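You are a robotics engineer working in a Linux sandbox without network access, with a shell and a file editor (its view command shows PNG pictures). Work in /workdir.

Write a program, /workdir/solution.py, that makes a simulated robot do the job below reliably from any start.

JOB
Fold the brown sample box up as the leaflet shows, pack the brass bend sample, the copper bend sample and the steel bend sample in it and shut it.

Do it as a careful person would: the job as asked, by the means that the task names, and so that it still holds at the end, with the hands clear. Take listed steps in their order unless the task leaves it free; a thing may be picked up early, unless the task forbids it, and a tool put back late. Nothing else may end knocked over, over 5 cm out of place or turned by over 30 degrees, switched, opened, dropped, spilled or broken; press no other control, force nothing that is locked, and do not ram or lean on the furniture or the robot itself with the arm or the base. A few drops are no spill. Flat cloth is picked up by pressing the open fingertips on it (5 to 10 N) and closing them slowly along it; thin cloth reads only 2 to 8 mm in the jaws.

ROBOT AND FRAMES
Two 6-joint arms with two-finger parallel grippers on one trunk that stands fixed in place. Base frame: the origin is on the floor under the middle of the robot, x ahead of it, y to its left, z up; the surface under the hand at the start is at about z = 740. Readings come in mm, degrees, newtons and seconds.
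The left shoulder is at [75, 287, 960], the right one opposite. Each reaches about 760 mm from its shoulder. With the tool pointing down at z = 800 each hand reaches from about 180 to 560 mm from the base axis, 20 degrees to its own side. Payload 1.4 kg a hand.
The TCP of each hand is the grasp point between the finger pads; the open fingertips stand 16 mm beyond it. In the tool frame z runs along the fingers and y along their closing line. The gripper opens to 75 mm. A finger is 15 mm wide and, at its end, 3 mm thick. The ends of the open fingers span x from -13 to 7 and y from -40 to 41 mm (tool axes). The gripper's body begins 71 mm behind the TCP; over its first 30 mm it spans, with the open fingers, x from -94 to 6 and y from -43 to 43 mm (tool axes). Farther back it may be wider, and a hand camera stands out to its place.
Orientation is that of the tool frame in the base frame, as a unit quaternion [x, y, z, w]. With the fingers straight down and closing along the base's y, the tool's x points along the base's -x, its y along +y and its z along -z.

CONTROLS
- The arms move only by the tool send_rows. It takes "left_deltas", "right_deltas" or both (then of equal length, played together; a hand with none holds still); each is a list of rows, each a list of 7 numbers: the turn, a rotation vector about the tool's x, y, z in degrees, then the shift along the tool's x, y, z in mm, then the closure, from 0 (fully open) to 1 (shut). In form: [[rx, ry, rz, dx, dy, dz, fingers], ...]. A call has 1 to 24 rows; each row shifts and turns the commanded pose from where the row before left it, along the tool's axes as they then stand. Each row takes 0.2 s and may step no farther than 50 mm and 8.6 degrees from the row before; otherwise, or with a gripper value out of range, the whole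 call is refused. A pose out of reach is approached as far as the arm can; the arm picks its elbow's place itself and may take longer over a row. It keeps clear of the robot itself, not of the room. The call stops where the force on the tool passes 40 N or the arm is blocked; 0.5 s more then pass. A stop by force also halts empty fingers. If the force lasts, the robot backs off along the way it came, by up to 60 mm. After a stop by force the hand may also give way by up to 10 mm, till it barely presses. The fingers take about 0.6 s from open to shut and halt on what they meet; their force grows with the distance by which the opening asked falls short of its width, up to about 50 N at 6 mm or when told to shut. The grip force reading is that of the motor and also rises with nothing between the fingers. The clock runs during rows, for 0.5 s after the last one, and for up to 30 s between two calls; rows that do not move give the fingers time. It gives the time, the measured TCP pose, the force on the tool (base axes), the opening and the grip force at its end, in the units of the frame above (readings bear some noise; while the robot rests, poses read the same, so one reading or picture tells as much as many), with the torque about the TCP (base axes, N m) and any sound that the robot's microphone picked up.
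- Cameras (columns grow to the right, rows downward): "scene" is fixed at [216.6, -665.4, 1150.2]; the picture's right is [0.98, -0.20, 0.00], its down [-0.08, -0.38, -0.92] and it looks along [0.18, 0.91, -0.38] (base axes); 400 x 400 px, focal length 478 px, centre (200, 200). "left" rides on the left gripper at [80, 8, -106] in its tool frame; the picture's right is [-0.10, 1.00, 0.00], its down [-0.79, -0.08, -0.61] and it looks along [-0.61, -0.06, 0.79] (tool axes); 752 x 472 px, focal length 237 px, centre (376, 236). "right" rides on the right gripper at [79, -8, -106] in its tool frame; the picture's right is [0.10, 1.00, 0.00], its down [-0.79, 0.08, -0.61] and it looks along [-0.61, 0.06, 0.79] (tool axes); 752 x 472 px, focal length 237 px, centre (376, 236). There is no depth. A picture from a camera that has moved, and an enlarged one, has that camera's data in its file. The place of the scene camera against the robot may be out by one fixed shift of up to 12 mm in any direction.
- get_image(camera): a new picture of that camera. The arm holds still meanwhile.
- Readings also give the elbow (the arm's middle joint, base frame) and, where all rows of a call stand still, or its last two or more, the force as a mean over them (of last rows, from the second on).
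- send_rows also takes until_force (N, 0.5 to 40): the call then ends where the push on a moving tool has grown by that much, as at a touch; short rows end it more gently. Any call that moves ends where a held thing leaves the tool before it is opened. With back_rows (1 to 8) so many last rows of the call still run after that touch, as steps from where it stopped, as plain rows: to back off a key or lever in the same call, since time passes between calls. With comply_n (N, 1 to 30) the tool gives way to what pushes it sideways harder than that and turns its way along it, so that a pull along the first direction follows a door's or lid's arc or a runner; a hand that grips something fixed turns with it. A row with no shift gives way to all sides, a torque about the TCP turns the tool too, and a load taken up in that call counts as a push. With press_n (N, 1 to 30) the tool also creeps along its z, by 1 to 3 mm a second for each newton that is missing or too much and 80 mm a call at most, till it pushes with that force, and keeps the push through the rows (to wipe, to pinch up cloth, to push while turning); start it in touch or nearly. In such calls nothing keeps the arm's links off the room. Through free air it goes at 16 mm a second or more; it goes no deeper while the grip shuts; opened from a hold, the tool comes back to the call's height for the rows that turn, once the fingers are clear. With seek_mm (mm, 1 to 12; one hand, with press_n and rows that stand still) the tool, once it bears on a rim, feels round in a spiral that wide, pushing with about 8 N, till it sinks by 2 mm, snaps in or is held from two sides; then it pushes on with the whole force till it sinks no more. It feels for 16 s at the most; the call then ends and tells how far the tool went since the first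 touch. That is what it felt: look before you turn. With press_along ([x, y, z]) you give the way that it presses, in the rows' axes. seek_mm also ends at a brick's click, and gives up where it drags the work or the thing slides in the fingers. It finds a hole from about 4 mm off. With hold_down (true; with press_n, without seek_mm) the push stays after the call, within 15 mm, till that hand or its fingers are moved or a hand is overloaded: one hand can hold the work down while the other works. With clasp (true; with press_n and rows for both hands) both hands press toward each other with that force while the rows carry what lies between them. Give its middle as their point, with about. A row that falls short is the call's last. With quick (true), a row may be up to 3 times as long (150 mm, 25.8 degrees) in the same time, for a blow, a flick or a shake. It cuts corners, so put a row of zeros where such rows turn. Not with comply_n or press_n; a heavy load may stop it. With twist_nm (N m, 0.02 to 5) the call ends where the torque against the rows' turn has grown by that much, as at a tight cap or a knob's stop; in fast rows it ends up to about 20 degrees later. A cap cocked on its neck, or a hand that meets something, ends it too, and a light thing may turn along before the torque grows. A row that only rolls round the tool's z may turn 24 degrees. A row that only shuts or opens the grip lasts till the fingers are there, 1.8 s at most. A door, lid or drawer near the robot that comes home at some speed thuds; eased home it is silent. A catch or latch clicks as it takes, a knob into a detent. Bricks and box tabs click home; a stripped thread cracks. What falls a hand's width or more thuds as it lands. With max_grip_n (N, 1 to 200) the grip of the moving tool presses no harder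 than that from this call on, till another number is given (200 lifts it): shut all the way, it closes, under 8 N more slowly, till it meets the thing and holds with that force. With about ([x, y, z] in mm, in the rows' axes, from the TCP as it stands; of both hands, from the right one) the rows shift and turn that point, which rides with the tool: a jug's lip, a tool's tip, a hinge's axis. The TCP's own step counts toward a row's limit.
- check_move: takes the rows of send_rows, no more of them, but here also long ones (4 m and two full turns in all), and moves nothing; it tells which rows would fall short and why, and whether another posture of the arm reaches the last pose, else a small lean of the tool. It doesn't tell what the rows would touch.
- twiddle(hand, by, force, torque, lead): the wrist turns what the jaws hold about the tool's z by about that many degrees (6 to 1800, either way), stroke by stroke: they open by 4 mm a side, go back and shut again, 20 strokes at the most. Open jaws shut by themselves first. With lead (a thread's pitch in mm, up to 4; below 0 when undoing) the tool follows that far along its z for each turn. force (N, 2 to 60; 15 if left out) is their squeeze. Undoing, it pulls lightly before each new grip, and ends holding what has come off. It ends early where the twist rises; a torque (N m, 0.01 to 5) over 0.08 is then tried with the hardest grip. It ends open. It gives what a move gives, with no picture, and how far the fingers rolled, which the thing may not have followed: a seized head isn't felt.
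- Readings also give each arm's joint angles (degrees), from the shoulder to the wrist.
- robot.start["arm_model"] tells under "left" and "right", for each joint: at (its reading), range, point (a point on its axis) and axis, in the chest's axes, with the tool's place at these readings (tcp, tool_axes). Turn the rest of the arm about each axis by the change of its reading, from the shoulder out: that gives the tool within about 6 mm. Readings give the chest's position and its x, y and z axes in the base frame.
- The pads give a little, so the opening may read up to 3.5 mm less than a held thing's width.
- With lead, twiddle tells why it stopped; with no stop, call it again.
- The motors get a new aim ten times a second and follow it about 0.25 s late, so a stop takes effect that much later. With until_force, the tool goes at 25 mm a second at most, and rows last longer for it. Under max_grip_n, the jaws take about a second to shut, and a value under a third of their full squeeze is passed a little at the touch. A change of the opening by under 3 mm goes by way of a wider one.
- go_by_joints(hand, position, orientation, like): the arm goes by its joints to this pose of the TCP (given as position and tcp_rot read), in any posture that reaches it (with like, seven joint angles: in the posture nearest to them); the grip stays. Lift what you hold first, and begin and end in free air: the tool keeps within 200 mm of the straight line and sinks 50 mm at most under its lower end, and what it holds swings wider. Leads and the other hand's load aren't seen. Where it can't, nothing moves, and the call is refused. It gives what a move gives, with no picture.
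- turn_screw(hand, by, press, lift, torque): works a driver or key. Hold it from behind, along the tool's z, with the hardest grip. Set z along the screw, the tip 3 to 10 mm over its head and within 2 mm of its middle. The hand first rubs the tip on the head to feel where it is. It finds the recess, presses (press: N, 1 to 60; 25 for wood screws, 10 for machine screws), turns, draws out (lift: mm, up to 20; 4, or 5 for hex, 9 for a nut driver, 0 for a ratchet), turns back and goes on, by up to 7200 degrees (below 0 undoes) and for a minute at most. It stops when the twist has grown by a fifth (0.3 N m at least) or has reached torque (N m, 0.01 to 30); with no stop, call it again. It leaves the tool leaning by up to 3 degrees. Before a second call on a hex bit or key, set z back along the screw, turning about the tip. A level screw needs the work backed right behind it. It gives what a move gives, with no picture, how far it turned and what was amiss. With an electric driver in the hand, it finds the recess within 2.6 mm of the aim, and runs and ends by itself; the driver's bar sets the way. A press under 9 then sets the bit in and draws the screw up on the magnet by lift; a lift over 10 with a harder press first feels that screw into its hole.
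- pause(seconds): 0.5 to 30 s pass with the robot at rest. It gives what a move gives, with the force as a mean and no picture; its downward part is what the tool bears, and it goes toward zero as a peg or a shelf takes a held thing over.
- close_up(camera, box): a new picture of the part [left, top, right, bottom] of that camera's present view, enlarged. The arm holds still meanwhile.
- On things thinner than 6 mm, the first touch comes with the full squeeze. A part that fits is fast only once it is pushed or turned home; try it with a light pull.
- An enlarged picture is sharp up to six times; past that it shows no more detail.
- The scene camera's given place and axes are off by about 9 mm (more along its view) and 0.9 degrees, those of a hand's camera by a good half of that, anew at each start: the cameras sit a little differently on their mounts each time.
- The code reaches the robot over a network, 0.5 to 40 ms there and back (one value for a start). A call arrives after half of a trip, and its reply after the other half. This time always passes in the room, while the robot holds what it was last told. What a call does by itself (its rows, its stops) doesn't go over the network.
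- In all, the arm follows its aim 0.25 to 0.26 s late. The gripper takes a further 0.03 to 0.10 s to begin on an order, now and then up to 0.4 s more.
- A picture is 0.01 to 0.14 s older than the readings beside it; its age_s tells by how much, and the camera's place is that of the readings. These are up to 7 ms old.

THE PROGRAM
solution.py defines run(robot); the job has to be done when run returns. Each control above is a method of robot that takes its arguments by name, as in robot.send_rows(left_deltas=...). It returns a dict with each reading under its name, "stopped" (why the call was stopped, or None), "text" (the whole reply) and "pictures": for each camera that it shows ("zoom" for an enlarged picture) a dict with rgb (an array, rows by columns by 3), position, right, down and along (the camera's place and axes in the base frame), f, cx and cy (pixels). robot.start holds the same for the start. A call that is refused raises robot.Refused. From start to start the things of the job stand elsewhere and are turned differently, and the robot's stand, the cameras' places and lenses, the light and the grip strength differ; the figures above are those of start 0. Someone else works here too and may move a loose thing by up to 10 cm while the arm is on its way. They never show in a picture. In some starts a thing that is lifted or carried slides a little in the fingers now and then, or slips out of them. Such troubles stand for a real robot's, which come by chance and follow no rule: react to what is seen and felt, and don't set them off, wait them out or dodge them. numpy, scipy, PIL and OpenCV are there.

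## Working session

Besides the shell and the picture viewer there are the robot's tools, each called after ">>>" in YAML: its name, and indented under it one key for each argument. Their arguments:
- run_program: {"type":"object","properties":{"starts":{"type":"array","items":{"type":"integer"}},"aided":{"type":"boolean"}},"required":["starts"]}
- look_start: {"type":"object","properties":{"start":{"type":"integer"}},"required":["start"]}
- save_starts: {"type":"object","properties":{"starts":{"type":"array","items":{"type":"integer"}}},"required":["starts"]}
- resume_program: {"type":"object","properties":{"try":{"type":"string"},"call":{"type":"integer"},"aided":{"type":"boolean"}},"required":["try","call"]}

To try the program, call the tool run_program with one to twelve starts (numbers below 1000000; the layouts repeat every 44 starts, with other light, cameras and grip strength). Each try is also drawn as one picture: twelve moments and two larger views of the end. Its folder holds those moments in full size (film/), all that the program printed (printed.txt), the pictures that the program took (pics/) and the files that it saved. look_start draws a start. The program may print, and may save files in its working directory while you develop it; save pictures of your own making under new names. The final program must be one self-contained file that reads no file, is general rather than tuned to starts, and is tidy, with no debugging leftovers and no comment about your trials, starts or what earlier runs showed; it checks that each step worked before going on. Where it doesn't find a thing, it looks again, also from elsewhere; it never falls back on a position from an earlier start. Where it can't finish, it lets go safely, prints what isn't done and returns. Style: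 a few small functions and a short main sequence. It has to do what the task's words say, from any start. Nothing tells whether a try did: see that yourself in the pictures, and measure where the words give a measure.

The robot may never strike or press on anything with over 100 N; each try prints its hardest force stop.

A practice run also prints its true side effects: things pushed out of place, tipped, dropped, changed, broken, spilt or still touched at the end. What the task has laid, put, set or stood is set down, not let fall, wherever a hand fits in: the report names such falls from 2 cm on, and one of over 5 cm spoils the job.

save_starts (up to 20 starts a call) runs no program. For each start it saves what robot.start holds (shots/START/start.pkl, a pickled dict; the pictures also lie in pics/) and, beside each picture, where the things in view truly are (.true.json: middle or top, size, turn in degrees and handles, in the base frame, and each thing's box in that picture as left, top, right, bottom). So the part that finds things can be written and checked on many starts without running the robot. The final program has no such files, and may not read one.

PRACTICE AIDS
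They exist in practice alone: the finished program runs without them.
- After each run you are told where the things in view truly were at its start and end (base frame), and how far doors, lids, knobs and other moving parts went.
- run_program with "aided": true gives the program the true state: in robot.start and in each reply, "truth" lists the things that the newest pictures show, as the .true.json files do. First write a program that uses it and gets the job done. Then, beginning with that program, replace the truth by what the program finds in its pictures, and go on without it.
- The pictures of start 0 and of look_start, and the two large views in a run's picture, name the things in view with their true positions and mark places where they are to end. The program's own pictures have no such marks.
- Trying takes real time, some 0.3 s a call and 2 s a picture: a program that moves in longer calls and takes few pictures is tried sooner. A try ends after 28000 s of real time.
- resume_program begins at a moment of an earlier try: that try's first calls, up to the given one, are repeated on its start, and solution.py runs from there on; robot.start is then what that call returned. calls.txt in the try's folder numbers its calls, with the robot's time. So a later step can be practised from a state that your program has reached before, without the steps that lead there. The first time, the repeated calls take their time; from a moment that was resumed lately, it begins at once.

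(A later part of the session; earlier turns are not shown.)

```bash
cd /workdir; ls; wc -l src/*.py dev/*.py | tail -60
```

```text
__pycache__
dev
pics
runs
shots
solution.py
src
start0
   153 src/c_arm.py
   274 src/d_rig.py
   180 src/e_look.py
   292 src/f_move.py
   388 src/g_fold.py
   136 src/h_lid.py
    52 src/i_main.py
    22 dev/armfit.py
    13 dev/bodyfit.py
    19 dev/calprep.py
   196 dev/core.py
    17 dev/e1.py
    15 dev/e10.py
    20 dev/e11.py
    21 dev/e12.py
    29 dev/e13.py
    34 dev/e14.py
    30 dev/e2.py
    19 dev/e3.py
    17 dev/e4.py
    20 dev/e5.py
    17 dev/e6.py
    16 dev/e7.py
    13 dev/e8.py
    17 dev/e9.py
     8 dev/ed.py
   104 dev/hooks.py
    40 dev/kin.py
    10 dev/lg.py
    10 dev/lg2.py
    37 dev/lib0.py
    11 dev/lp.py
    20 dev/mock.py
    75 dev/mock2.py
    17 dev/mont.py
    33 dev/pm.py
    21 dev/reach.py
    18 dev/reach2.py
    24 dev/scan.py
  1859 dev/sol_072.py
    22 dev/t_col.py
    20 dev/t_fit.py
    12 dev/t_s.py
    18 dev/top.py
    51 dev/vis0.py
    13 dev/vis1.py
    15 dev/x1.py
    25 dev/x2.py
    39 dev/x3.py
    10 dev/x4.py
    12 dev/x5.py
    14 dev/x6.py
    30 dev/x7.py
    13 dev/x8.py
     5 dev/x9.py
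     8 dev/y1.py
     1 dev/y2.py
    12 dev/y3.py
     2 dev/y4.py
  4898 total
```

```bash
cd /workdir; cat src/a_geom.py src/b_box.py src/c_arm.py
```

```text
"""Fold the sample box as its leaflet shows, pack the three bend samples and shut it.

Box frame: origin under the middle of the base, u across the box, v toward the lid, z up.
Lengths are in mm, forces in N, and angles in degrees except for the arms' joints.
"""
import contextlib
import itertools
import math
import re

import cv2
import numpy as np
from scipy.ndimage import map_coordinates
from scipy.spatial.transform import Rotation

TABLE = 740.0
DOWN = np.diag([-1.0, 1.0, -1.0])
TIP = np.array([0.0, 0.0, 16.0])


class Trouble(Exception):
    """A step did not go as it should."""


# ---------------------------------------------------------------- geometry

def vec(*values):
    return np.array(values, float)


def sin(degrees):
    return math.sin(math.radians(degrees))


def cos(degrees):
    return math.cos(math.radians(degrees))


def rotv(v):
    angle = math.sqrt(np.dot(v, v))
    if angle < 1e-12:
        return np.eye(3)
    x, y, z = np.divide(v, angle)
    K = np.array([[0, -z, y], [z, 0, -x], [-y, x, 0]])
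    return np.eye(3) + math.sin(angle) * K + (1 - math.cos(angle)) * K @ K


def logr(R):
    return Rotation.from_matrix(R).as_rotvec()


def rot(x=0.0, y=0.0, z=0.0):
    return rotv(np.radians([x, y, z]))


def pose(R, p):
    T = np.eye(4)
    T[:3, :3], T[:3, 3] = R, p
    return T


def inv(T):
    return pose(T[:3, :3].T, -T[:3, :3].T @ T[:3, 3])


def at(T, points):
    return np.asarray(points, float) @ T[:3, :3].T + T[:3, 3]


def raised(T, height):
    return pose(np.eye(3), [0, 0, height]) @ T


def axes_pose(axes, p):
    U, _, V = np.linalg.svd(np.array(axes).T)
    return pose(U @ V, p)


def tool_pose(place, yaw=0.0, roll=0.0, pitch=0.0, point=TIP):
    """The pose of a tool that points down, then is turned and leaned, with a point of it at a place."""
    R = rot(z=yaw) @ DOWN @ rot(x=roll) @ rot(y=pitch)
    return pose(R, np.array(place, float) - R @ point)


def between(A, B, mm=30.0, degrees=7.0, pivot=TIP, least=1):
    """Evenly spaced poses after A up to B, on which the pivot goes straight."""
    turn = logr(A[:3, :3].T @ B[:3, :3])
    a, b = at(A, pivot), at(B, pivot)
    n = max(least, math.ceil(np.linalg.norm(b - a) / mm), math.ceil(np.degrees(np.linalg.norm(turn)) / degrees))
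    turned = [(t, A[:3, :3] @ rotv(t * turn)) for t in np.arange(1, n + 1) / n]
    return [pose(R, a + t * (b - a) - R @ pivot) for t, R in turned]


# ---------------------------------------------------------------- the box

CARD = 3.0


def mirrored(outline):
    return [(-u, v) for u, v in reversed(outline)]


def whole(half):
    return half + mirrored(half)


def strip(u, v0, v1):
    return whole([(u, v0), (u, v1)])


SIDE = [(79, -80.6), (130.4, -80.6), (130.4, 80.6), (79, 80.6)]
FRONT_EAR = [(82.5, -140), (118.5, -140), (128.5, -120), (128.5, -80.6), (82.5, -80.6)]
BACK_EAR = [(82.5, 80.6), (128.5, 80.6), (128.5, 118.5), (118.5, 138.5), (82.5, 138.5)]
WING = [(74.6, 140), (80, 140.5), (90, 145), (100, 155), (110, 172), (118, 188), (118, 269), (74.6, 285)]
INNER = [(27, -190.5), (28, -193.5), (59, -193.5), (60, -190.5), (74, -190.5), (77, -142)]
SLOT = [(25.5, -80), (62, -80), (62, -75), (25.5, -75)]

# name: the panel it hangs on, a point of its crease, the way it points when flat, its outline
PANELS = {
    'base': (None, (0, 0), (0, 1), strip(79, -84.2, 84.2)),
    'near side': ('base', (-79, 0), (-1, 0), mirrored(SIDE)),
    'far side': ('base', (79, 0), (1, 0), SIDE),
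    'near front ear': ('near side', (-105.5, -80.6), (0, -1), mirrored(FRONT_EAR)),
    'far front ear': ('far side', (105.5, -80.6), (0, -1), FRONT_EAR),
    'near back ear': ('near side', (-105.5, 80.6), (0, 1), mirrored(BACK_EAR)),
    'far back ear': ('far side', (105.5, 80.6), (0, 1), BACK_EAR),
    'front wall': ('base', (0, -84.2), (0, -1), strip(80.5, -135.1, -84.2)),
    'wall top': ('front wall', (0, -135.1), (0, -1), strip(77, -142, -135.1)),
    'inner wall': ('wall top', (-18, -142), (0, -1), whole(INNER)),
    'back wall': ('base', (0, 84.2), (0, 1), strip(79, 84.2, 135.1)),
    'lid': ('back wall', (0, 135.1), (0, 1), strip(74.6, 135.1, 293.4)),
    'near wing': ('lid', (-74.6, 228), (-1, 0), mirrored(WING)),
    'far wing': ('lid', (74.6, 228), (1, 0), WING),
    'tuck': ('lid', (0, 293.4), (0, 1), whole([(70, 293.4), (58.5, 335)])),
}
NAMES = list(PANELS)


def panel_map():
    """Which panel lies at each quarter mm of the flat blank, counted from 1."""
    labels = np.zeros((2200, 1120), np.uint8)
    shapes = [(k + 1, panel[3]) for k, panel in enumerate(PANELS.values())]
    for label, outline in shapes + [(0, SLOT), (0, mirrored(SLOT))]:
        cv2.fillPoly(labels, [np.round((np.array(outline) + (140, 200)) * 4).astype(np.int32)], label)
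    return labels


def rim_points(step=5.0):
    """Points on both faces along all edges: place, direction of the edge, panel."""
    rows = []
    shapes = [(k, panel[3]) for k, panel in enumerate(PANELS.values())]
    for k, outline in shapes + [(0, SLOT), (0, mirrored(SLOT))]:
        for a, b in zip(np.array(outline, float), np.roll(outline, -1, 0)):
            length = np.linalg.norm(b - a)
            count = int((length - 2) / step)
            for t in (np.arange(count) + 0.5) / max(count, 1):
                rows += [[*(a + t * (b - a)), z, *(b - a) / length, 0, k] for z in (0, CARD)]
    rows = np.array(rows)
    return rows[:, :3], rows[:, 3:6], rows[:, 6].astype(int)


LABELS = panel_map()
RIM, RIM_WAY, RIM_PANEL = rim_points()


def crease(name):
    """A point on a panel's crease and the axis that folds it up, on the flat blank."""
    _, (u, v), (du, dv), _ = PANELS[name]
    return vec(u, v, CARD / 2), vec(dv, -du, 0)


def folded(angles):
    """The pose of each panel in the box frame."""
    poses = [np.eye(4)]
    for name, angle in zip(NAMES[1:], angles[1:]):
        point, axis = crease(name)
        R = rotv(axis * math.radians(angle))
        poses.append(poses[NAMES.index(PANELS[name][0])] @ pose(R, point - R @ point))
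    return np.array(poses)


def carries(name, other):
    return other is not None and (other == name or carries(name, PANELS[other][0]))


CARRIES = np.array([[carries(a, b) for b in NAMES] for a in NAMES])


def box_frame(place):
    return pose(rot(z=place[2]), [place[0], place[1], TABLE])


# ---------------------------------------------------------------- pictures

class Picture:
    """A camera picture, its colours evened out by the green of the table."""

    def __init__(self, data):
        self.f, self.centre = data['f'], vec(data['cx'], data['cy']) - 0.5
        self.given = axes_pose([data['right'], data['down'], data['along']], data['position'])
        rgb = cv2.GaussianBlur(data['rgb'].astype(np.float32), (0, 0), 0.7) + 1
        table = rgb[(rgb[..., 1] > 1.12 * rgb[..., 0]) & (rgb[..., 1] > rgb[..., 2]) & (rgb[..., 1] > 60)]
        if len(table) > 2000:
            rgb *= (vec(0.76, 1, 0.86) / np.median(table / table[:, 1:2], 0)).astype(np.float32)
        self.rgb = rgb
        red, green, blue = np.moveaxis(rgb, 2, 0)
        self.card = (red > 1.08 * green) & (red < 1.5 * green) & (blue < 0.87 * green) & (blue > 0.52 * green) & (red > 40)
        self.table = (red < 0.9 * green) & (blue < green) & (green > 32)
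        self.redness = red - green

    def metal(self, name):
        red, green, blue = np.moveaxis(self.rgb, 2, 0)
        yellowish = blue < 1.24 * green - 0.5 * red
        return {'brass': yellowish & (blue < 0.58 * green) & (red > 30), 'copper': ~yellowish & (red > 1.45 * green) & (red > 45),
                'steel': (blue > 0.93 * green) & (red > 0.87 * green) & (red < 1.12 * green) & (green > 30)}[name]

    def pixels(self, points):
        return self.centre + self.f * points[..., :2] / np.maximum(points[..., 2:], 1e-3)

    def rays(self, pixels):
        return np.concatenate([(pixels - self.centre) / self.f, np.ones_like(pixels[..., :1])], -1)

    def read(self, layer, pixels, order=0):
        return map_coordinates(layer, [pixels[..., 1], pixels[..., 0]], order=order)

    def from_above(self, view, layer, grid, height=0.0):
        """A layer of the picture, laid onto a level grid of places; 0 where the camera doesn't see them well."""
        points = at(inv(view), np.insert(grid, 2, TABLE + height, -1))
        seen = (points[..., 2] > 30) & (np.linalg.norm(points, axis=-1) < 2.4 * (view[2, 3] - TABLE))
        return self.read(layer.astype(np.float32), self.pixels(points), 1) * seen


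def covered(poses, rays):
    """Which rays from the camera meet a panel; the panels' poses are in the camera's frame."""
    hit = np.zeros(len(rays), bool)
    for k, T in enumerate(poses):
        eye, ways = inv(T)[:3, 3], rays @ T[:3, :3]
        for z in (0, CARD / 2, CARD):
            depth = (z - eye[2]) / (ways[:, 2] + 1e-12)
            cell = np.clip((eye[:2] + depth[:, None] * ways[:, :2] + (140.1, 200.1)) * 4, 0, (1119, 2199)).astype(int)
            hit |= (depth > 0) & (LABELS[cell[:, 1], cell[:, 0]] == k + 1)
    return hit


def rim_in(poses, which):
    T = poses[RIM_PANEL[which]]
    return np.einsum('nij,nj->ni', T[:, :3, :3], RIM[which]) + T[:, :3, 3]


def silhouette(picture, poses, panels):
    """The rim points of these panels that bound the box in a picture, their pixels and outward normals."""
    which = np.nonzero(panels[RIM_PANEL])[0]
    points = rim_in(poses, which)
    pixels = picture.pixels(points)
    way = picture.pixels(points + np.einsum('nij,nj->ni', poses[RIM_PANEL[which], :3, :3], RIM_WAY[which])) - pixels
    normals = way[:, ::-1] * (1, -1) / (np.linalg.norm(way, axis=1)[:, None] + 1e-9)
    inside = (points[:, 2] > 30) & (pixels > 4).all(1) & (pixels < np.array(picture.card.shape[::-1]) - 5).all(1)
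    which, pixels, normals = which[inside], pixels[inside], normals[inside]
    step = normals * (0.35 * picture.f / points[inside, 2:])
    ahead, behind = (covered(poses, picture.rays(pixels + way * step)) for way in (1, -1))
    normals[ahead] *= -1
    keep = (ahead != behind) & ~covered(poses, picture.rays(pixels + 4.5 * normals))
    return which[keep], pixels[keep], normals[keep]


def find_edges(picture, pixels, normals, reach):
    """How far along each normal the nearest edge from card to table lies, or nan."""
    offsets = np.arange(-reach - 3, reach + 3.1, 0.5)
    line = pixels[:, None] + normals[:, None] * offsets[:, None]
    card, table = (picture.read(layer.view(np.uint8), line) > 0 for layer in (picture.card, picture.table))
    redness = picture.read(picture.redness, line, 1)
    fall = redness[:, 3:-9] + redness[:, 4:-8] - redness[:, 8:-4] - redness[:, 9:-3]
    score = fall * ((card[:, :-12] | card[:, 2:-10]) & (table[:, 12:] | table[:, 10:-2]))
    best = (score * (1 - 0.4 * abs(offsets[6:-6]) / reach)).argmax(1).clip(2, fall.shape[1] - 3)
    near = best[:, None] + np.arange(-2, 3)
    best = np.take_along_axis(near, np.take_along_axis(fall, near, 1).argmax(1)[:, None], 1)[:, 0].clip(1, fall.shape[1] - 2)
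    before, peak, after = (fall[np.arange(len(best)), best + k] for k in (-1, 0, 1))
    shift = np.clip(0.5 * (after - before) / np.maximum(2 * peak - before - after, 1e-3), -1, 1)
    return np.where(score.max(1, initial=0) > 15, offsets[6:-6][best] + 0.5 * shift, np.nan)


# ---------------------------------------------------------------- the arms

JOINTS = [0, 1, 3, 4, 5, 6]
EASY = np.radians([0, 40, 90, 40, 90, 0])
STIFFNESS = vec(80, 80, 80, 10, 10, 10) * 1000
# An arm's errors: joint offsets, sag, shift and tilt of its base, shift and turn of its camera, play.
ARM_ERROR = np.r_[np.zeros(6), -0.4, -0.1, -2, -2.5, np.zeros(17)]
ARM_DOUBT = np.r_[1, 1.5, 1.5, 2.5, 2, 3, 0.5, 0.5, 0.7, 1, 10, 5, 6, 0.5, 1, 5, 5, 5, 0.6, 0.6, 0.6, [0.12] * 6]
FINGERTIPS = np.array([[6, -39.4, 16], [6, 39.4, 16]])


class Chain:
    """The kinematics of an arm as its motors read it."""

    def __init__(self, model, chest):
        self.zero, self.limits = (np.radians(np.array(model[key])[JOINTS]) for key in ('at', 'range'))
        self.points = np.array(model['point'])[JOINTS] + chest
        self.axes = np.array(model['axis'])[JOINTS]
        self.axes /= np.linalg.norm(self.axes, axis=1)[:, None]
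        self.tool = axes_pose(model['tool_axes'], np.array(model['tcp']) + chest)

    def links(self, q):
        """The tool's pose, and a point and the axis of each joint."""
        R, shift, points, axes = np.eye(3), np.zeros(3), [], []
        for point, axis, angle in zip(self.points, self.axes, q - self.zero):
            points.append(R @ point + shift)
            axes.append(R @ axis)
            R = R @ rotv(axis * angle)
            shift = points[-1] - R @ point
        return pose(R, shift) @ self.tool, np.array(points), np.array(axes)

    def forward(self, q):
        return self.links(q)[0]

    def levers(self, q, point):
        """How a point of the tool moves with each joint."""
        T, points, axes = self.links(q)
        return np.cross(axes, at(T, point) - points)

    def inverse(self, goal, q):
        """Joint angles for a pose, and by how much they miss it."""
        for _ in range(40):
            T, points, axes = self.links(q)
            miss = np.r_[goal[:3, 3] - T[:3, 3], 200 * logr(goal[:3, :3] @ T[:3, :3].T)]
            if miss @ miss < 0.01:
                break
            J = np.vstack([np.cross(axes, T[:3, 3] - points).T, 200 * axes.T])
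            step = np.linalg.solve(J.T @ J + 25 * np.eye(6), J.T @ miss)
            q = np.clip(q + step * min(1, 0.4 / abs(step).max()), *self.limits.T)
        return q, np.linalg.norm(miss)


class Arm:
    """An arm with soft joints: where it really is, and what to order so that it goes and pushes as wanted."""

    def __init__(self, start, name, slots, state):
        self.name, self.slots, self.state = name, slots, state
        self.chain = Chain(start['arm_model'][name], vec(0, 0, 960))
        self.take(start)
        self.mount = inv(self.reading) @ Picture(start['pictures'][name]).given
        self.ordered, self.opening, self.point, self.brightest = self.reading, 75.0, TIP, 0
        self.calibrated = False
        self.relax()

    def relax(self):
        """Drops all aims and pushes."""
        self.aim, self.goal = self.q, self.pose
        self.lead, self.bias, self.push = np.zeros(6), np.zeros(6), np.zeros(3)

    def take(self, reply):
        name = self.name
        self.reading = pose(Rotation.from_quat(reply[name + '_tcp_rot']).as_matrix(), reply[name + '_position'])
        self.q = self.chain.inverse(self.reading, np.radians(np.array(reply[name + '_joint angles'])[JOINTS]))[0]
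        self.gap, self.grip = reply[name + '_finger_gap'], reply[name + '_gripper_force']

    def load(self, q):
        return self.chain.levers(q, (-44, 0, -100))[:, 2] / 300

    def real(self, q, error=None):
        error = self.state[self.slots] if error is None else error
        T = self.chain.forward(q + np.radians(error[:6] + error[21:] + np.r_[0, error[6:10], 0] * self.load(q)))
        base, R = self.chain.points[0], rot(*error[13:15])
        return pose(R, base + error[10:13] - R @ base) @ T

    @property
    def pose(self):
        return self.real(self.q)

    def lens(self, error):
        return self.mount @ pose(rot(*error[18:21]), error[15:18])

    def view(self, error, q=None):
        return self.real(self.q if q is None else q, error) @ self.lens(error)

    def solve(self, goal, q):
        for _ in range(2):
            q, miss = self.chain.inverse(goal @ inv(self.real(q)) @ self.chain.forward(q), q)
        return q, miss

    def order(self):
        """The pose to order: ahead of the aim by the joints' friction and by what the push needs."""
        load = abs(self.load(self.aim))
        friction = np.radians([0.22, 0.35 + 0.6 * load[1], 0.45 + 0.25 * load[2], 0.65, 0.6, 0.6])
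        levers = self.chain.levers(self.aim, self.point)
        strain = levers @ self.push / STIFFNESS
        q = self.aim + self.lead * friction + self.bias + strain / max(1, np.linalg.norm(strain @ levers) / 104)
        return self.chain.forward(np.clip(q, self.chain.limits[:, 0] + 0.02, self.chain.limits[:, 1] - 0.02))

    def head_for(self, goal):
        q, miss = self.solve(goal, self.aim)
        if miss > 8:
            raise Trouble(f'the {self.name} hand cannot reach')
        self.lead = np.clip(self.lead + (q - self.aim) / math.radians(0.25), -1, 1)
        self.aim, self.goal = q, goal

    def easy(self, goal, gap=75):
        """Whether a pose lies well within the joints' ranges and clear of the robot's stand."""
        camera, *parts = at(goal, [self.mount[:3, 3], (0, gap / 2, 16), (0, -gap / 2, 16), (-94, 43, -71), (-94, -43, -71),
                                   (0, 43, -71), (0, -43, -71), (-44, 0, -220)])
        if (camera[0] < 218 and camera[2] < 893) or min(part[0] for part in parts) < 192:
            return False
        q, miss = self.solve(goal, EASY)
        q = np.degrees(q)
        return miss < 1 and q[2] > 35 and abs(q[3]) < 80 and abs(q[5]) < 110

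    def bearing(self, place):
        x, y = place[:2] - self.chain.points[0, :2]
        return math.degrees(math.atan2(y, x))

    def distance(self, places):
        return np.linalg.norm(places[..., :2] - self.chain.points[0, :2], axis=-1)

    def leaned(self, goal, gap=75):
        """The pose, leaned about the fingertips as far as is needed to reach it."""
        tip = at(goal, TIP)
        axis = np.cross(tip - self.chain.points[0], [0, 0, 1])
        for angle in np.radians([*range(0, 76, 5), -5, -10, -15, -20]):
            R = rotv(axis / np.linalg.norm(axis) * angle) @ goal[:3, :3]
            if self.easy(pose(R, tip - R @ TIP), gap):
                return pose(R, tip - R @ TIP)
        raise Trouble(f'the {self.name} hand cannot reach')


class SceneCamera:
    name = 'scene'

    def __init__(self, start, slots):
        self.slots, self.picture = slots, Picture(start['pictures']['scene'])

    def view(self, error):
        return self.picture.given @ pose(rot(*error[3:]), error[:3])
```

```bash
cd /workdir; cat src/d_rig.py
```

```text
# ---------------------------------------------------------------- the robot and what it knows

PLACE, ANGLES = np.arange(60, 63), np.arange(63, 63 + len(NAMES))
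PLAY = np.r_[21:27, 48:54]


class Rig:
    """The robot, with one joint estimate of its own errors and of the box's place and folds."""

    def __init__(self, robot):
        self.robot = robot
        self.state = np.r_[ARM_ERROR, ARM_ERROR, np.zeros(9 + len(NAMES))]
        self.cov = np.diag(np.r_[ARM_DOUBT, ARM_DOUBT, [10] * 3, [1] * 3, 15, 15, 4, [0.1] * len(NAMES)] ** 2)
        self.left = Arm(robot.start, 'left', np.arange(27), self.state)
        self.right = Arm(robot.start, 'right', np.arange(27, 54), self.state)
        self.scene = SceneCamera(robot.start, np.arange(54, 60))
        self.table, self.samples, self.packed, self.carried = None, {}, set(), None
        self.clicks = self.mishaps = 0

    @property
    def box(self):
        return box_frame(self.state[PLACE])

    def angle(self, name):
        return self.state[ANGLES[NAMES.index(name)]]

    def forget(self, slots, value, doubt):
        self.state[slots] = value
        self.cov[slots, :] = self.cov[:, slots] = 0
        self.cov[slots, slots] = np.square(doubt)

    def expect(self, name, angle, doubt):
        self.forget(ANGLES[NAMES.index(name)], angle, doubt)

    def loosen(self, mm, degrees):
        self.cov[PLACE, PLACE] += np.square([mm, mm, degrees])

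    def tool(self, *arguments):
        """A tool pose given in the box frame."""
        return self.box @ tool_pose(*arguments)

    def where(self, arm):
        return at(inv(self.box) @ arm.pose, arm.point)

    def picture(self, eye, window=None):
        if window is None:
            return Picture(self.robot.get_image(camera=eye.name)['pictures'][eye.name])
        return Picture(self.robot.close_up(camera=eye.name, box=window)['pictures']['zoom'])

    def send(self, orders, **options):
        """Sends lists of (pose, opening) to the arms, after asking whether they can follow."""
        first, count = 0, max(len(rows) for rows in orders.values())
        while first < count:
            call, ends, last = {}, {}, min(count, first + 24)
            for arm, rows in orders.items():
                T, deltas = arm.ordered, []
                for k in range(first, last):
                    target, opening = rows[min(k, len(rows) - 1)]
                    step = inv(T) @ target
                    turn, shift = logr(step[:3, :3]), step[:3, 3]
                    part = 1 / max(1, np.linalg.norm(turn) / math.radians(8.5), np.linalg.norm(shift) / 49)
                    deltas.append(np.r_[np.degrees(turn * part), shift * part, np.clip(1 - opening / 75, 0, 1)].tolist())
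                    T = T @ pose(rotv(turn * part), shift * part)
                call[arm.name + '_deltas'], ends[arm] = deltas, T
            verdict = self.robot.check_move(**call)['text']
            if 'short' in verdict:
                raise Trouble(verdict[:200])
            reply = self.robot.send_rows(**call, **options)
            stop = reply['stopped'] or ('a pose is out of reach' if 'out of reach' in reply['text'] else None)
            self.clicks += str(reply.get('heard')).count('click')
            for arm in (self.left, self.right):
                arm.take(reply)
                arm.ordered = arm.reading if stop else ends.get(arm, arm.ordered)
            if not stop:
                first = last
            elif 'left the tool' in stop:
                first, count = first + int(re.search(r'row (\d+)', stop).group(1)) - 1, count + 2
                for arm in {self.left, self.right} - set(orders):
                    self.send({arm: [(arm.order(), arm.opening)] * 3})
            else:
                raise Trouble(stop)

    def play(self, paths, hold=0, **options):
        """Moves arms along paths. A step is a pose, or a pose with new push, point or opening."""
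        orders = {arm: [] for arm in paths}
        try:
            for arm, rows in orders.items():
                for step in paths[arm]:
                    goal, changes = step if isinstance(step, tuple) else (step, {})
                    vars(arm).update(changes)
                    arm.head_for(goal)
                    rows.append((arm.order(), arm.opening))
                rows += rows[-1:] * hold
            self.send(orders, **options)
        except Trouble:
            for arm in paths:
                arm.relax()
            raise

    def go(self, arm, goal, mm=30, degrees=7, hold=0, **options):
        self.play({arm: between(arm.goal, goal, mm, degrees)}, hold, **options)

    def fly(self, arm, goal, hold=0, **options):
        """Goes to a pose through free air, by the joints, and no lower than on the straight line."""
        line = between(arm.goal, goal, 32, 6.5)
        joints = np.linspace(arm.aim, arm.solve(goal, EASY)[0], len(line) + 1)[1:-1]
        path = [raised(T, max(0, (at(straight, TIP) - at(T, TIP))[2])) for T, straight in zip(map(arm.real, joints), line)]
        self.play({arm: path + [goal]}, hold, **options)

    def ramp(self, arm, goals, force):
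        """A path on which the push changes evenly to a force given in the box frame."""
        change = self.box[:3, :3] @ force - arm.push
        return [(goal, dict(push=arm.push + change * (k + 1) / len(goals))) for k, goal in enumerate(goals)]

    def press(self, arm, force, goal=None, mm=3, rows=4, hold=1):
        goals = between(arm.goal, arm.goal if goal is None else goal, mm, 3, arm.point, rows)
        self.play({arm: self.ramp(arm, goals, force)}, hold)

    def settle(self, arm, tolerance=1.0, tries=2):
        """Takes up what friction has left between the tool and its goal."""
        for _ in range(tries):
            if np.linalg.norm(at(arm.pose, arm.point) - at(arm.goal, arm.point)) < tolerance:
                return
            miss = arm.aim - arm.q
            off = abs(miss) > math.radians(0.08)
            short = off & (miss * arm.lead > 0)
            arm.bias = np.clip(arm.bias + 0.8 * miss * short, -0.02, 0.02)
            arm.lead = np.where(off & ~short, np.sign(miss), arm.lead)
            self.send({arm: [(arm.order(), arm.opening)] * 2})

    def land(self, arm, goal, force):
        """Sets the tool down by position and only then builds up a push, which would drive it aside in the air."""
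        self.go(arm, raised(goal, 9), hold=2)
        self.settle(arm, 1.5)
        self.go(arm, raised(goal, -5), mm=3.5, hold=1)
        self.press(arm, force, goal, rows=5)

    def feel(self, arm, goal):
        """How much higher than a pose the tool really meets what lies under it."""
        self.go(arm, raised(goal, 10), mm=15, hold=2)
        self.settle(arm, 1.5)
        self.go(arm, raised(goal, -9), mm=3, hold=2)
        return (at(arm.pose, arm.point) - at(goal, arm.point))[2]

    def lift(self, arm, height):
        if arm.push.any():
            self.press(arm, np.zeros(3), hold=0)
        self.go(arm, raised(arm.goal, height), mm=15)

    def back_out(self, arm, length):
        """Draws the fingers back along their length."""
        if arm.push.any():
            self.press(arm, np.zeros(3), hold=0)
        self.go(arm, arm.goal @ pose(np.eye(3), (0, 0, -length)), mm=15)


# ---------------------------------------------------------------- seeing the box

def seen_from(eye, state):
    return inv(eye.view(state[eye.slots])) @ box_frame(state[PLACE])


def edge_slopes(rig, eye, picture, which, normals):
    """How far each rim point moves along its normal with each number of the state."""
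    view = seen_from(eye, rig.state)
    poses = view @ folded(rig.state[ANGLES])
    points = rim_in(poses, which)
    pull = np.c_[normals, -(normals * points[:, :2]).sum(1) / points[:, 2]] * picture.f / points[:, 2:]
    slopes = np.zeros((len(which), len(rig.state)))
    for slot in np.r_[eye.slots, PLACE]:
        nudged = rig.state.copy()
        nudged[slot] += 0.01
        slopes[:, slot] = ((at(seen_from(eye, nudged) @ inv(view), points) - points) * pull).sum(1) / 0.01
    for k, name in enumerate(NAMES[1:], 1):
        point, axis = crease(name)
        swing = np.cross(poses[k, :3, :3] @ axis, points - at(poses[k], point))
        slopes[:, ANGLES[k]] = np.radians((swing * pull).sum(1)) * CARRIES[k, RIM_PANEL[which]]
    return slopes


def best_angle(rig, eye, picture, panels, low, likely, high):
    """The fold of some panels at which most of the box's outline lies on edges in the picture."""
    view, angles = seen_from(eye, rig.state), rig.state[ANGLES]
    tried, scores = np.arange(low, high + 1, 1.5), []
    for angle in tried:
        angles[panels] = angle
        _, pixels, normals = silhouette(picture, view @ folded(angles), CARRIES[panels].any(0))
        offsets = find_edges(picture, pixels, normals, 3)
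        on_table = picture.read(picture.table.view(np.uint8), pixels - 3 * normals)
        scores.append(np.nansum(1 / (1 + offsets ** 2)) - 0.5 * on_table.sum() - 0.04 * abs(angle - likely))
    return tried[np.argmax(scores)]


def fit_box(rig, eye, picture, ranges=None, place=None):
    """Fits the whole estimate to a picture, setting out from a place of the box if one is given.

    ranges gives the least, likely and most of uncertain folds, by a name or by the names of folds that go alike.
    Returns the number of outline points that then lie on an edge, and of those that miss.
    """
    ranges = [([NAMES.index(name) for name in np.atleast_1d(names)], limits) for names, limits in (ranges or {}).items()]
    rig.forget(PLAY, 0, ARM_DOUBT[-1])
    for unsure, (_, likely, _) in ranges:
        rig.forget(ANGLES[unsure], likely, 8)
    prior, firmness = rig.state.copy(), np.linalg.inv(rig.cov)
    panels = ~CARRIES[[k for unsure, _ in ranges for k in unsure]].any(0)
    if place is not None:
        rig.state[PLACE] = place
    for reach in (12, 8, 5, 3, 2) if place is None else (20, 12, 8, 5, 3, 2):
        if reach == 3:
            for unsure, limits in ranges:
                prior[ANGLES[unsure]] = rig.state[ANGLES[unsure]] = best_angle(rig, eye, picture, unsure, *limits)
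            panels[:] = True
        which, pixels, normals = silhouette(picture, seen_from(eye, rig.state) @ folded(rig.state[ANGLES]), panels)
        offsets = find_edges(picture, pixels, normals, reach)
        found = np.isfinite(offsets)
        slopes, change = edge_slopes(rig, eye, picture, which[found], normals[found]), np.zeros(len(prior))
        for _ in range(4):
            misses = offsets[found] - slopes @ change
            weighed = slopes.T / (1 + (misses / (0.3 + reach / 6)) ** 2) / 1.2 ** 2
            total = firmness + weighed @ slopes
            change += np.linalg.solve(total, weighed @ misses - firmness @ (rig.state + change - prior))
        rig.state += change
    rig.cov = np.linalg.inv(total)
    rig.forget(PLAY, 0, ARM_DOUBT[-1])
    astray = picture.read(picture.table.view(np.uint8), pixels - 3 * normals) | picture.read(picture.card.view(np.uint8), pixels + 3 * normals)
    return int((abs(misses) < 1.2).sum()), int((astray[~found] > 0).sum())


def search_box(rig, eye, picture, shifts, turns):
    """The place, among shifts and turns of the present one, at which the outline fits the picture best."""
    view, place = inv(eye.view(rig.state[eye.slots])), rig.state[PLACE]
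    poses = folded(rig.state[ANGLES])
    grid = np.mgrid[-150:151:14, -210:351:14, 3:4].reshape(3, -1).T.astype(float)
    cells = np.clip((grid[:, :2] + (140, 200)) * 4, 0, (1119, 2199)).astype(int)
    labels = LABELS[cells[:, 1], cells[:, 0]].astype(int)
    T = poses[labels[labels > 0] - 1]
    points = np.einsum('nij,nj->ni', T[:, :3, :3], grid[labels > 0]) + T[:, :3, 3]
    worth = cv2.GaussianBlur(picture.card - picture.table.astype(np.float32), (0, 0), 2)
    offsets = np.array([(x, y, 0) for x in shifts[0] for y in shifts[1]], float)
    scores = [picture.read(worth, picture.pixels(at(view, at(box_frame(place + (0, 0, turn)), points) + offsets[:, None]))).sum(1)
              for turn in turns]
    turn, offset = np.unravel_index(np.argmax(scores), np.shape(scores))
    return place + offsets[offset] + (0, 0, turns[turn])


def find_fingertips(brightest, guesses):
    """The pixels of both open fingertips in the brightest of several pictures, where only the fingers are dark."""
    tips = []
    for corner in guesses.astype(int) - (30, 25):
        patch = cv2.resize(brightest[corner[1]:corner[1] + 60, corner[0]:corner[0] + 60], None, fx=5, fy=5, interpolation=cv2.INTER_CUBIC)
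        level = (np.percentile(patch[-40:], 15) + np.percentile(patch[:100], 30)) / 2
        for _ in range(2):
            labels = cv2.connectedComponents((patch < level).astype(np.uint8))[1]
            rows, columns = np.nonzero(labels == np.bincount(labels[-1], minlength=2)[1:].argmax() + 1)
            top = rows.min()
            column = int(round(columns[rows < top + 8].mean()))
            level = (np.median(patch[top + 25:top + 35, column - 3:column + 4])
                     + np.median(patch[max(0, top - 25):max(1, top - 12), column - 10:column + 11])) / 2
        tips.append(corner + vec(column + 0.5, top) / 5 - 0.5)
    return np.array(tips)


def fit_fingertips(rig, arm, picture):
    """Finds how the hand's camera sits, from where it shows the fingertips."""
    def expected(state):
        return picture.pixels(at(inv(arm.lens(state[arm.slots])), FINGERTIPS)).ravel()

    misses = find_fingertips(arm.brightest, expected(rig.state).reshape(2, 2)).ravel() - expected(rig.state)
    slopes = np.array([expected(rig.state + nudge) - expected(rig.state) for nudge in np.eye(len(rig.state)) * 0.01]).T / 0.01
    gain = rig.cov @ slopes.T @ np.linalg.inv(slopes @ rig.cov @ slopes.T + np.eye(4) * 0.4 ** 2)
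    rig.state += gain @ misses
    rig.cov -= gain @ slopes @ rig.cov
```

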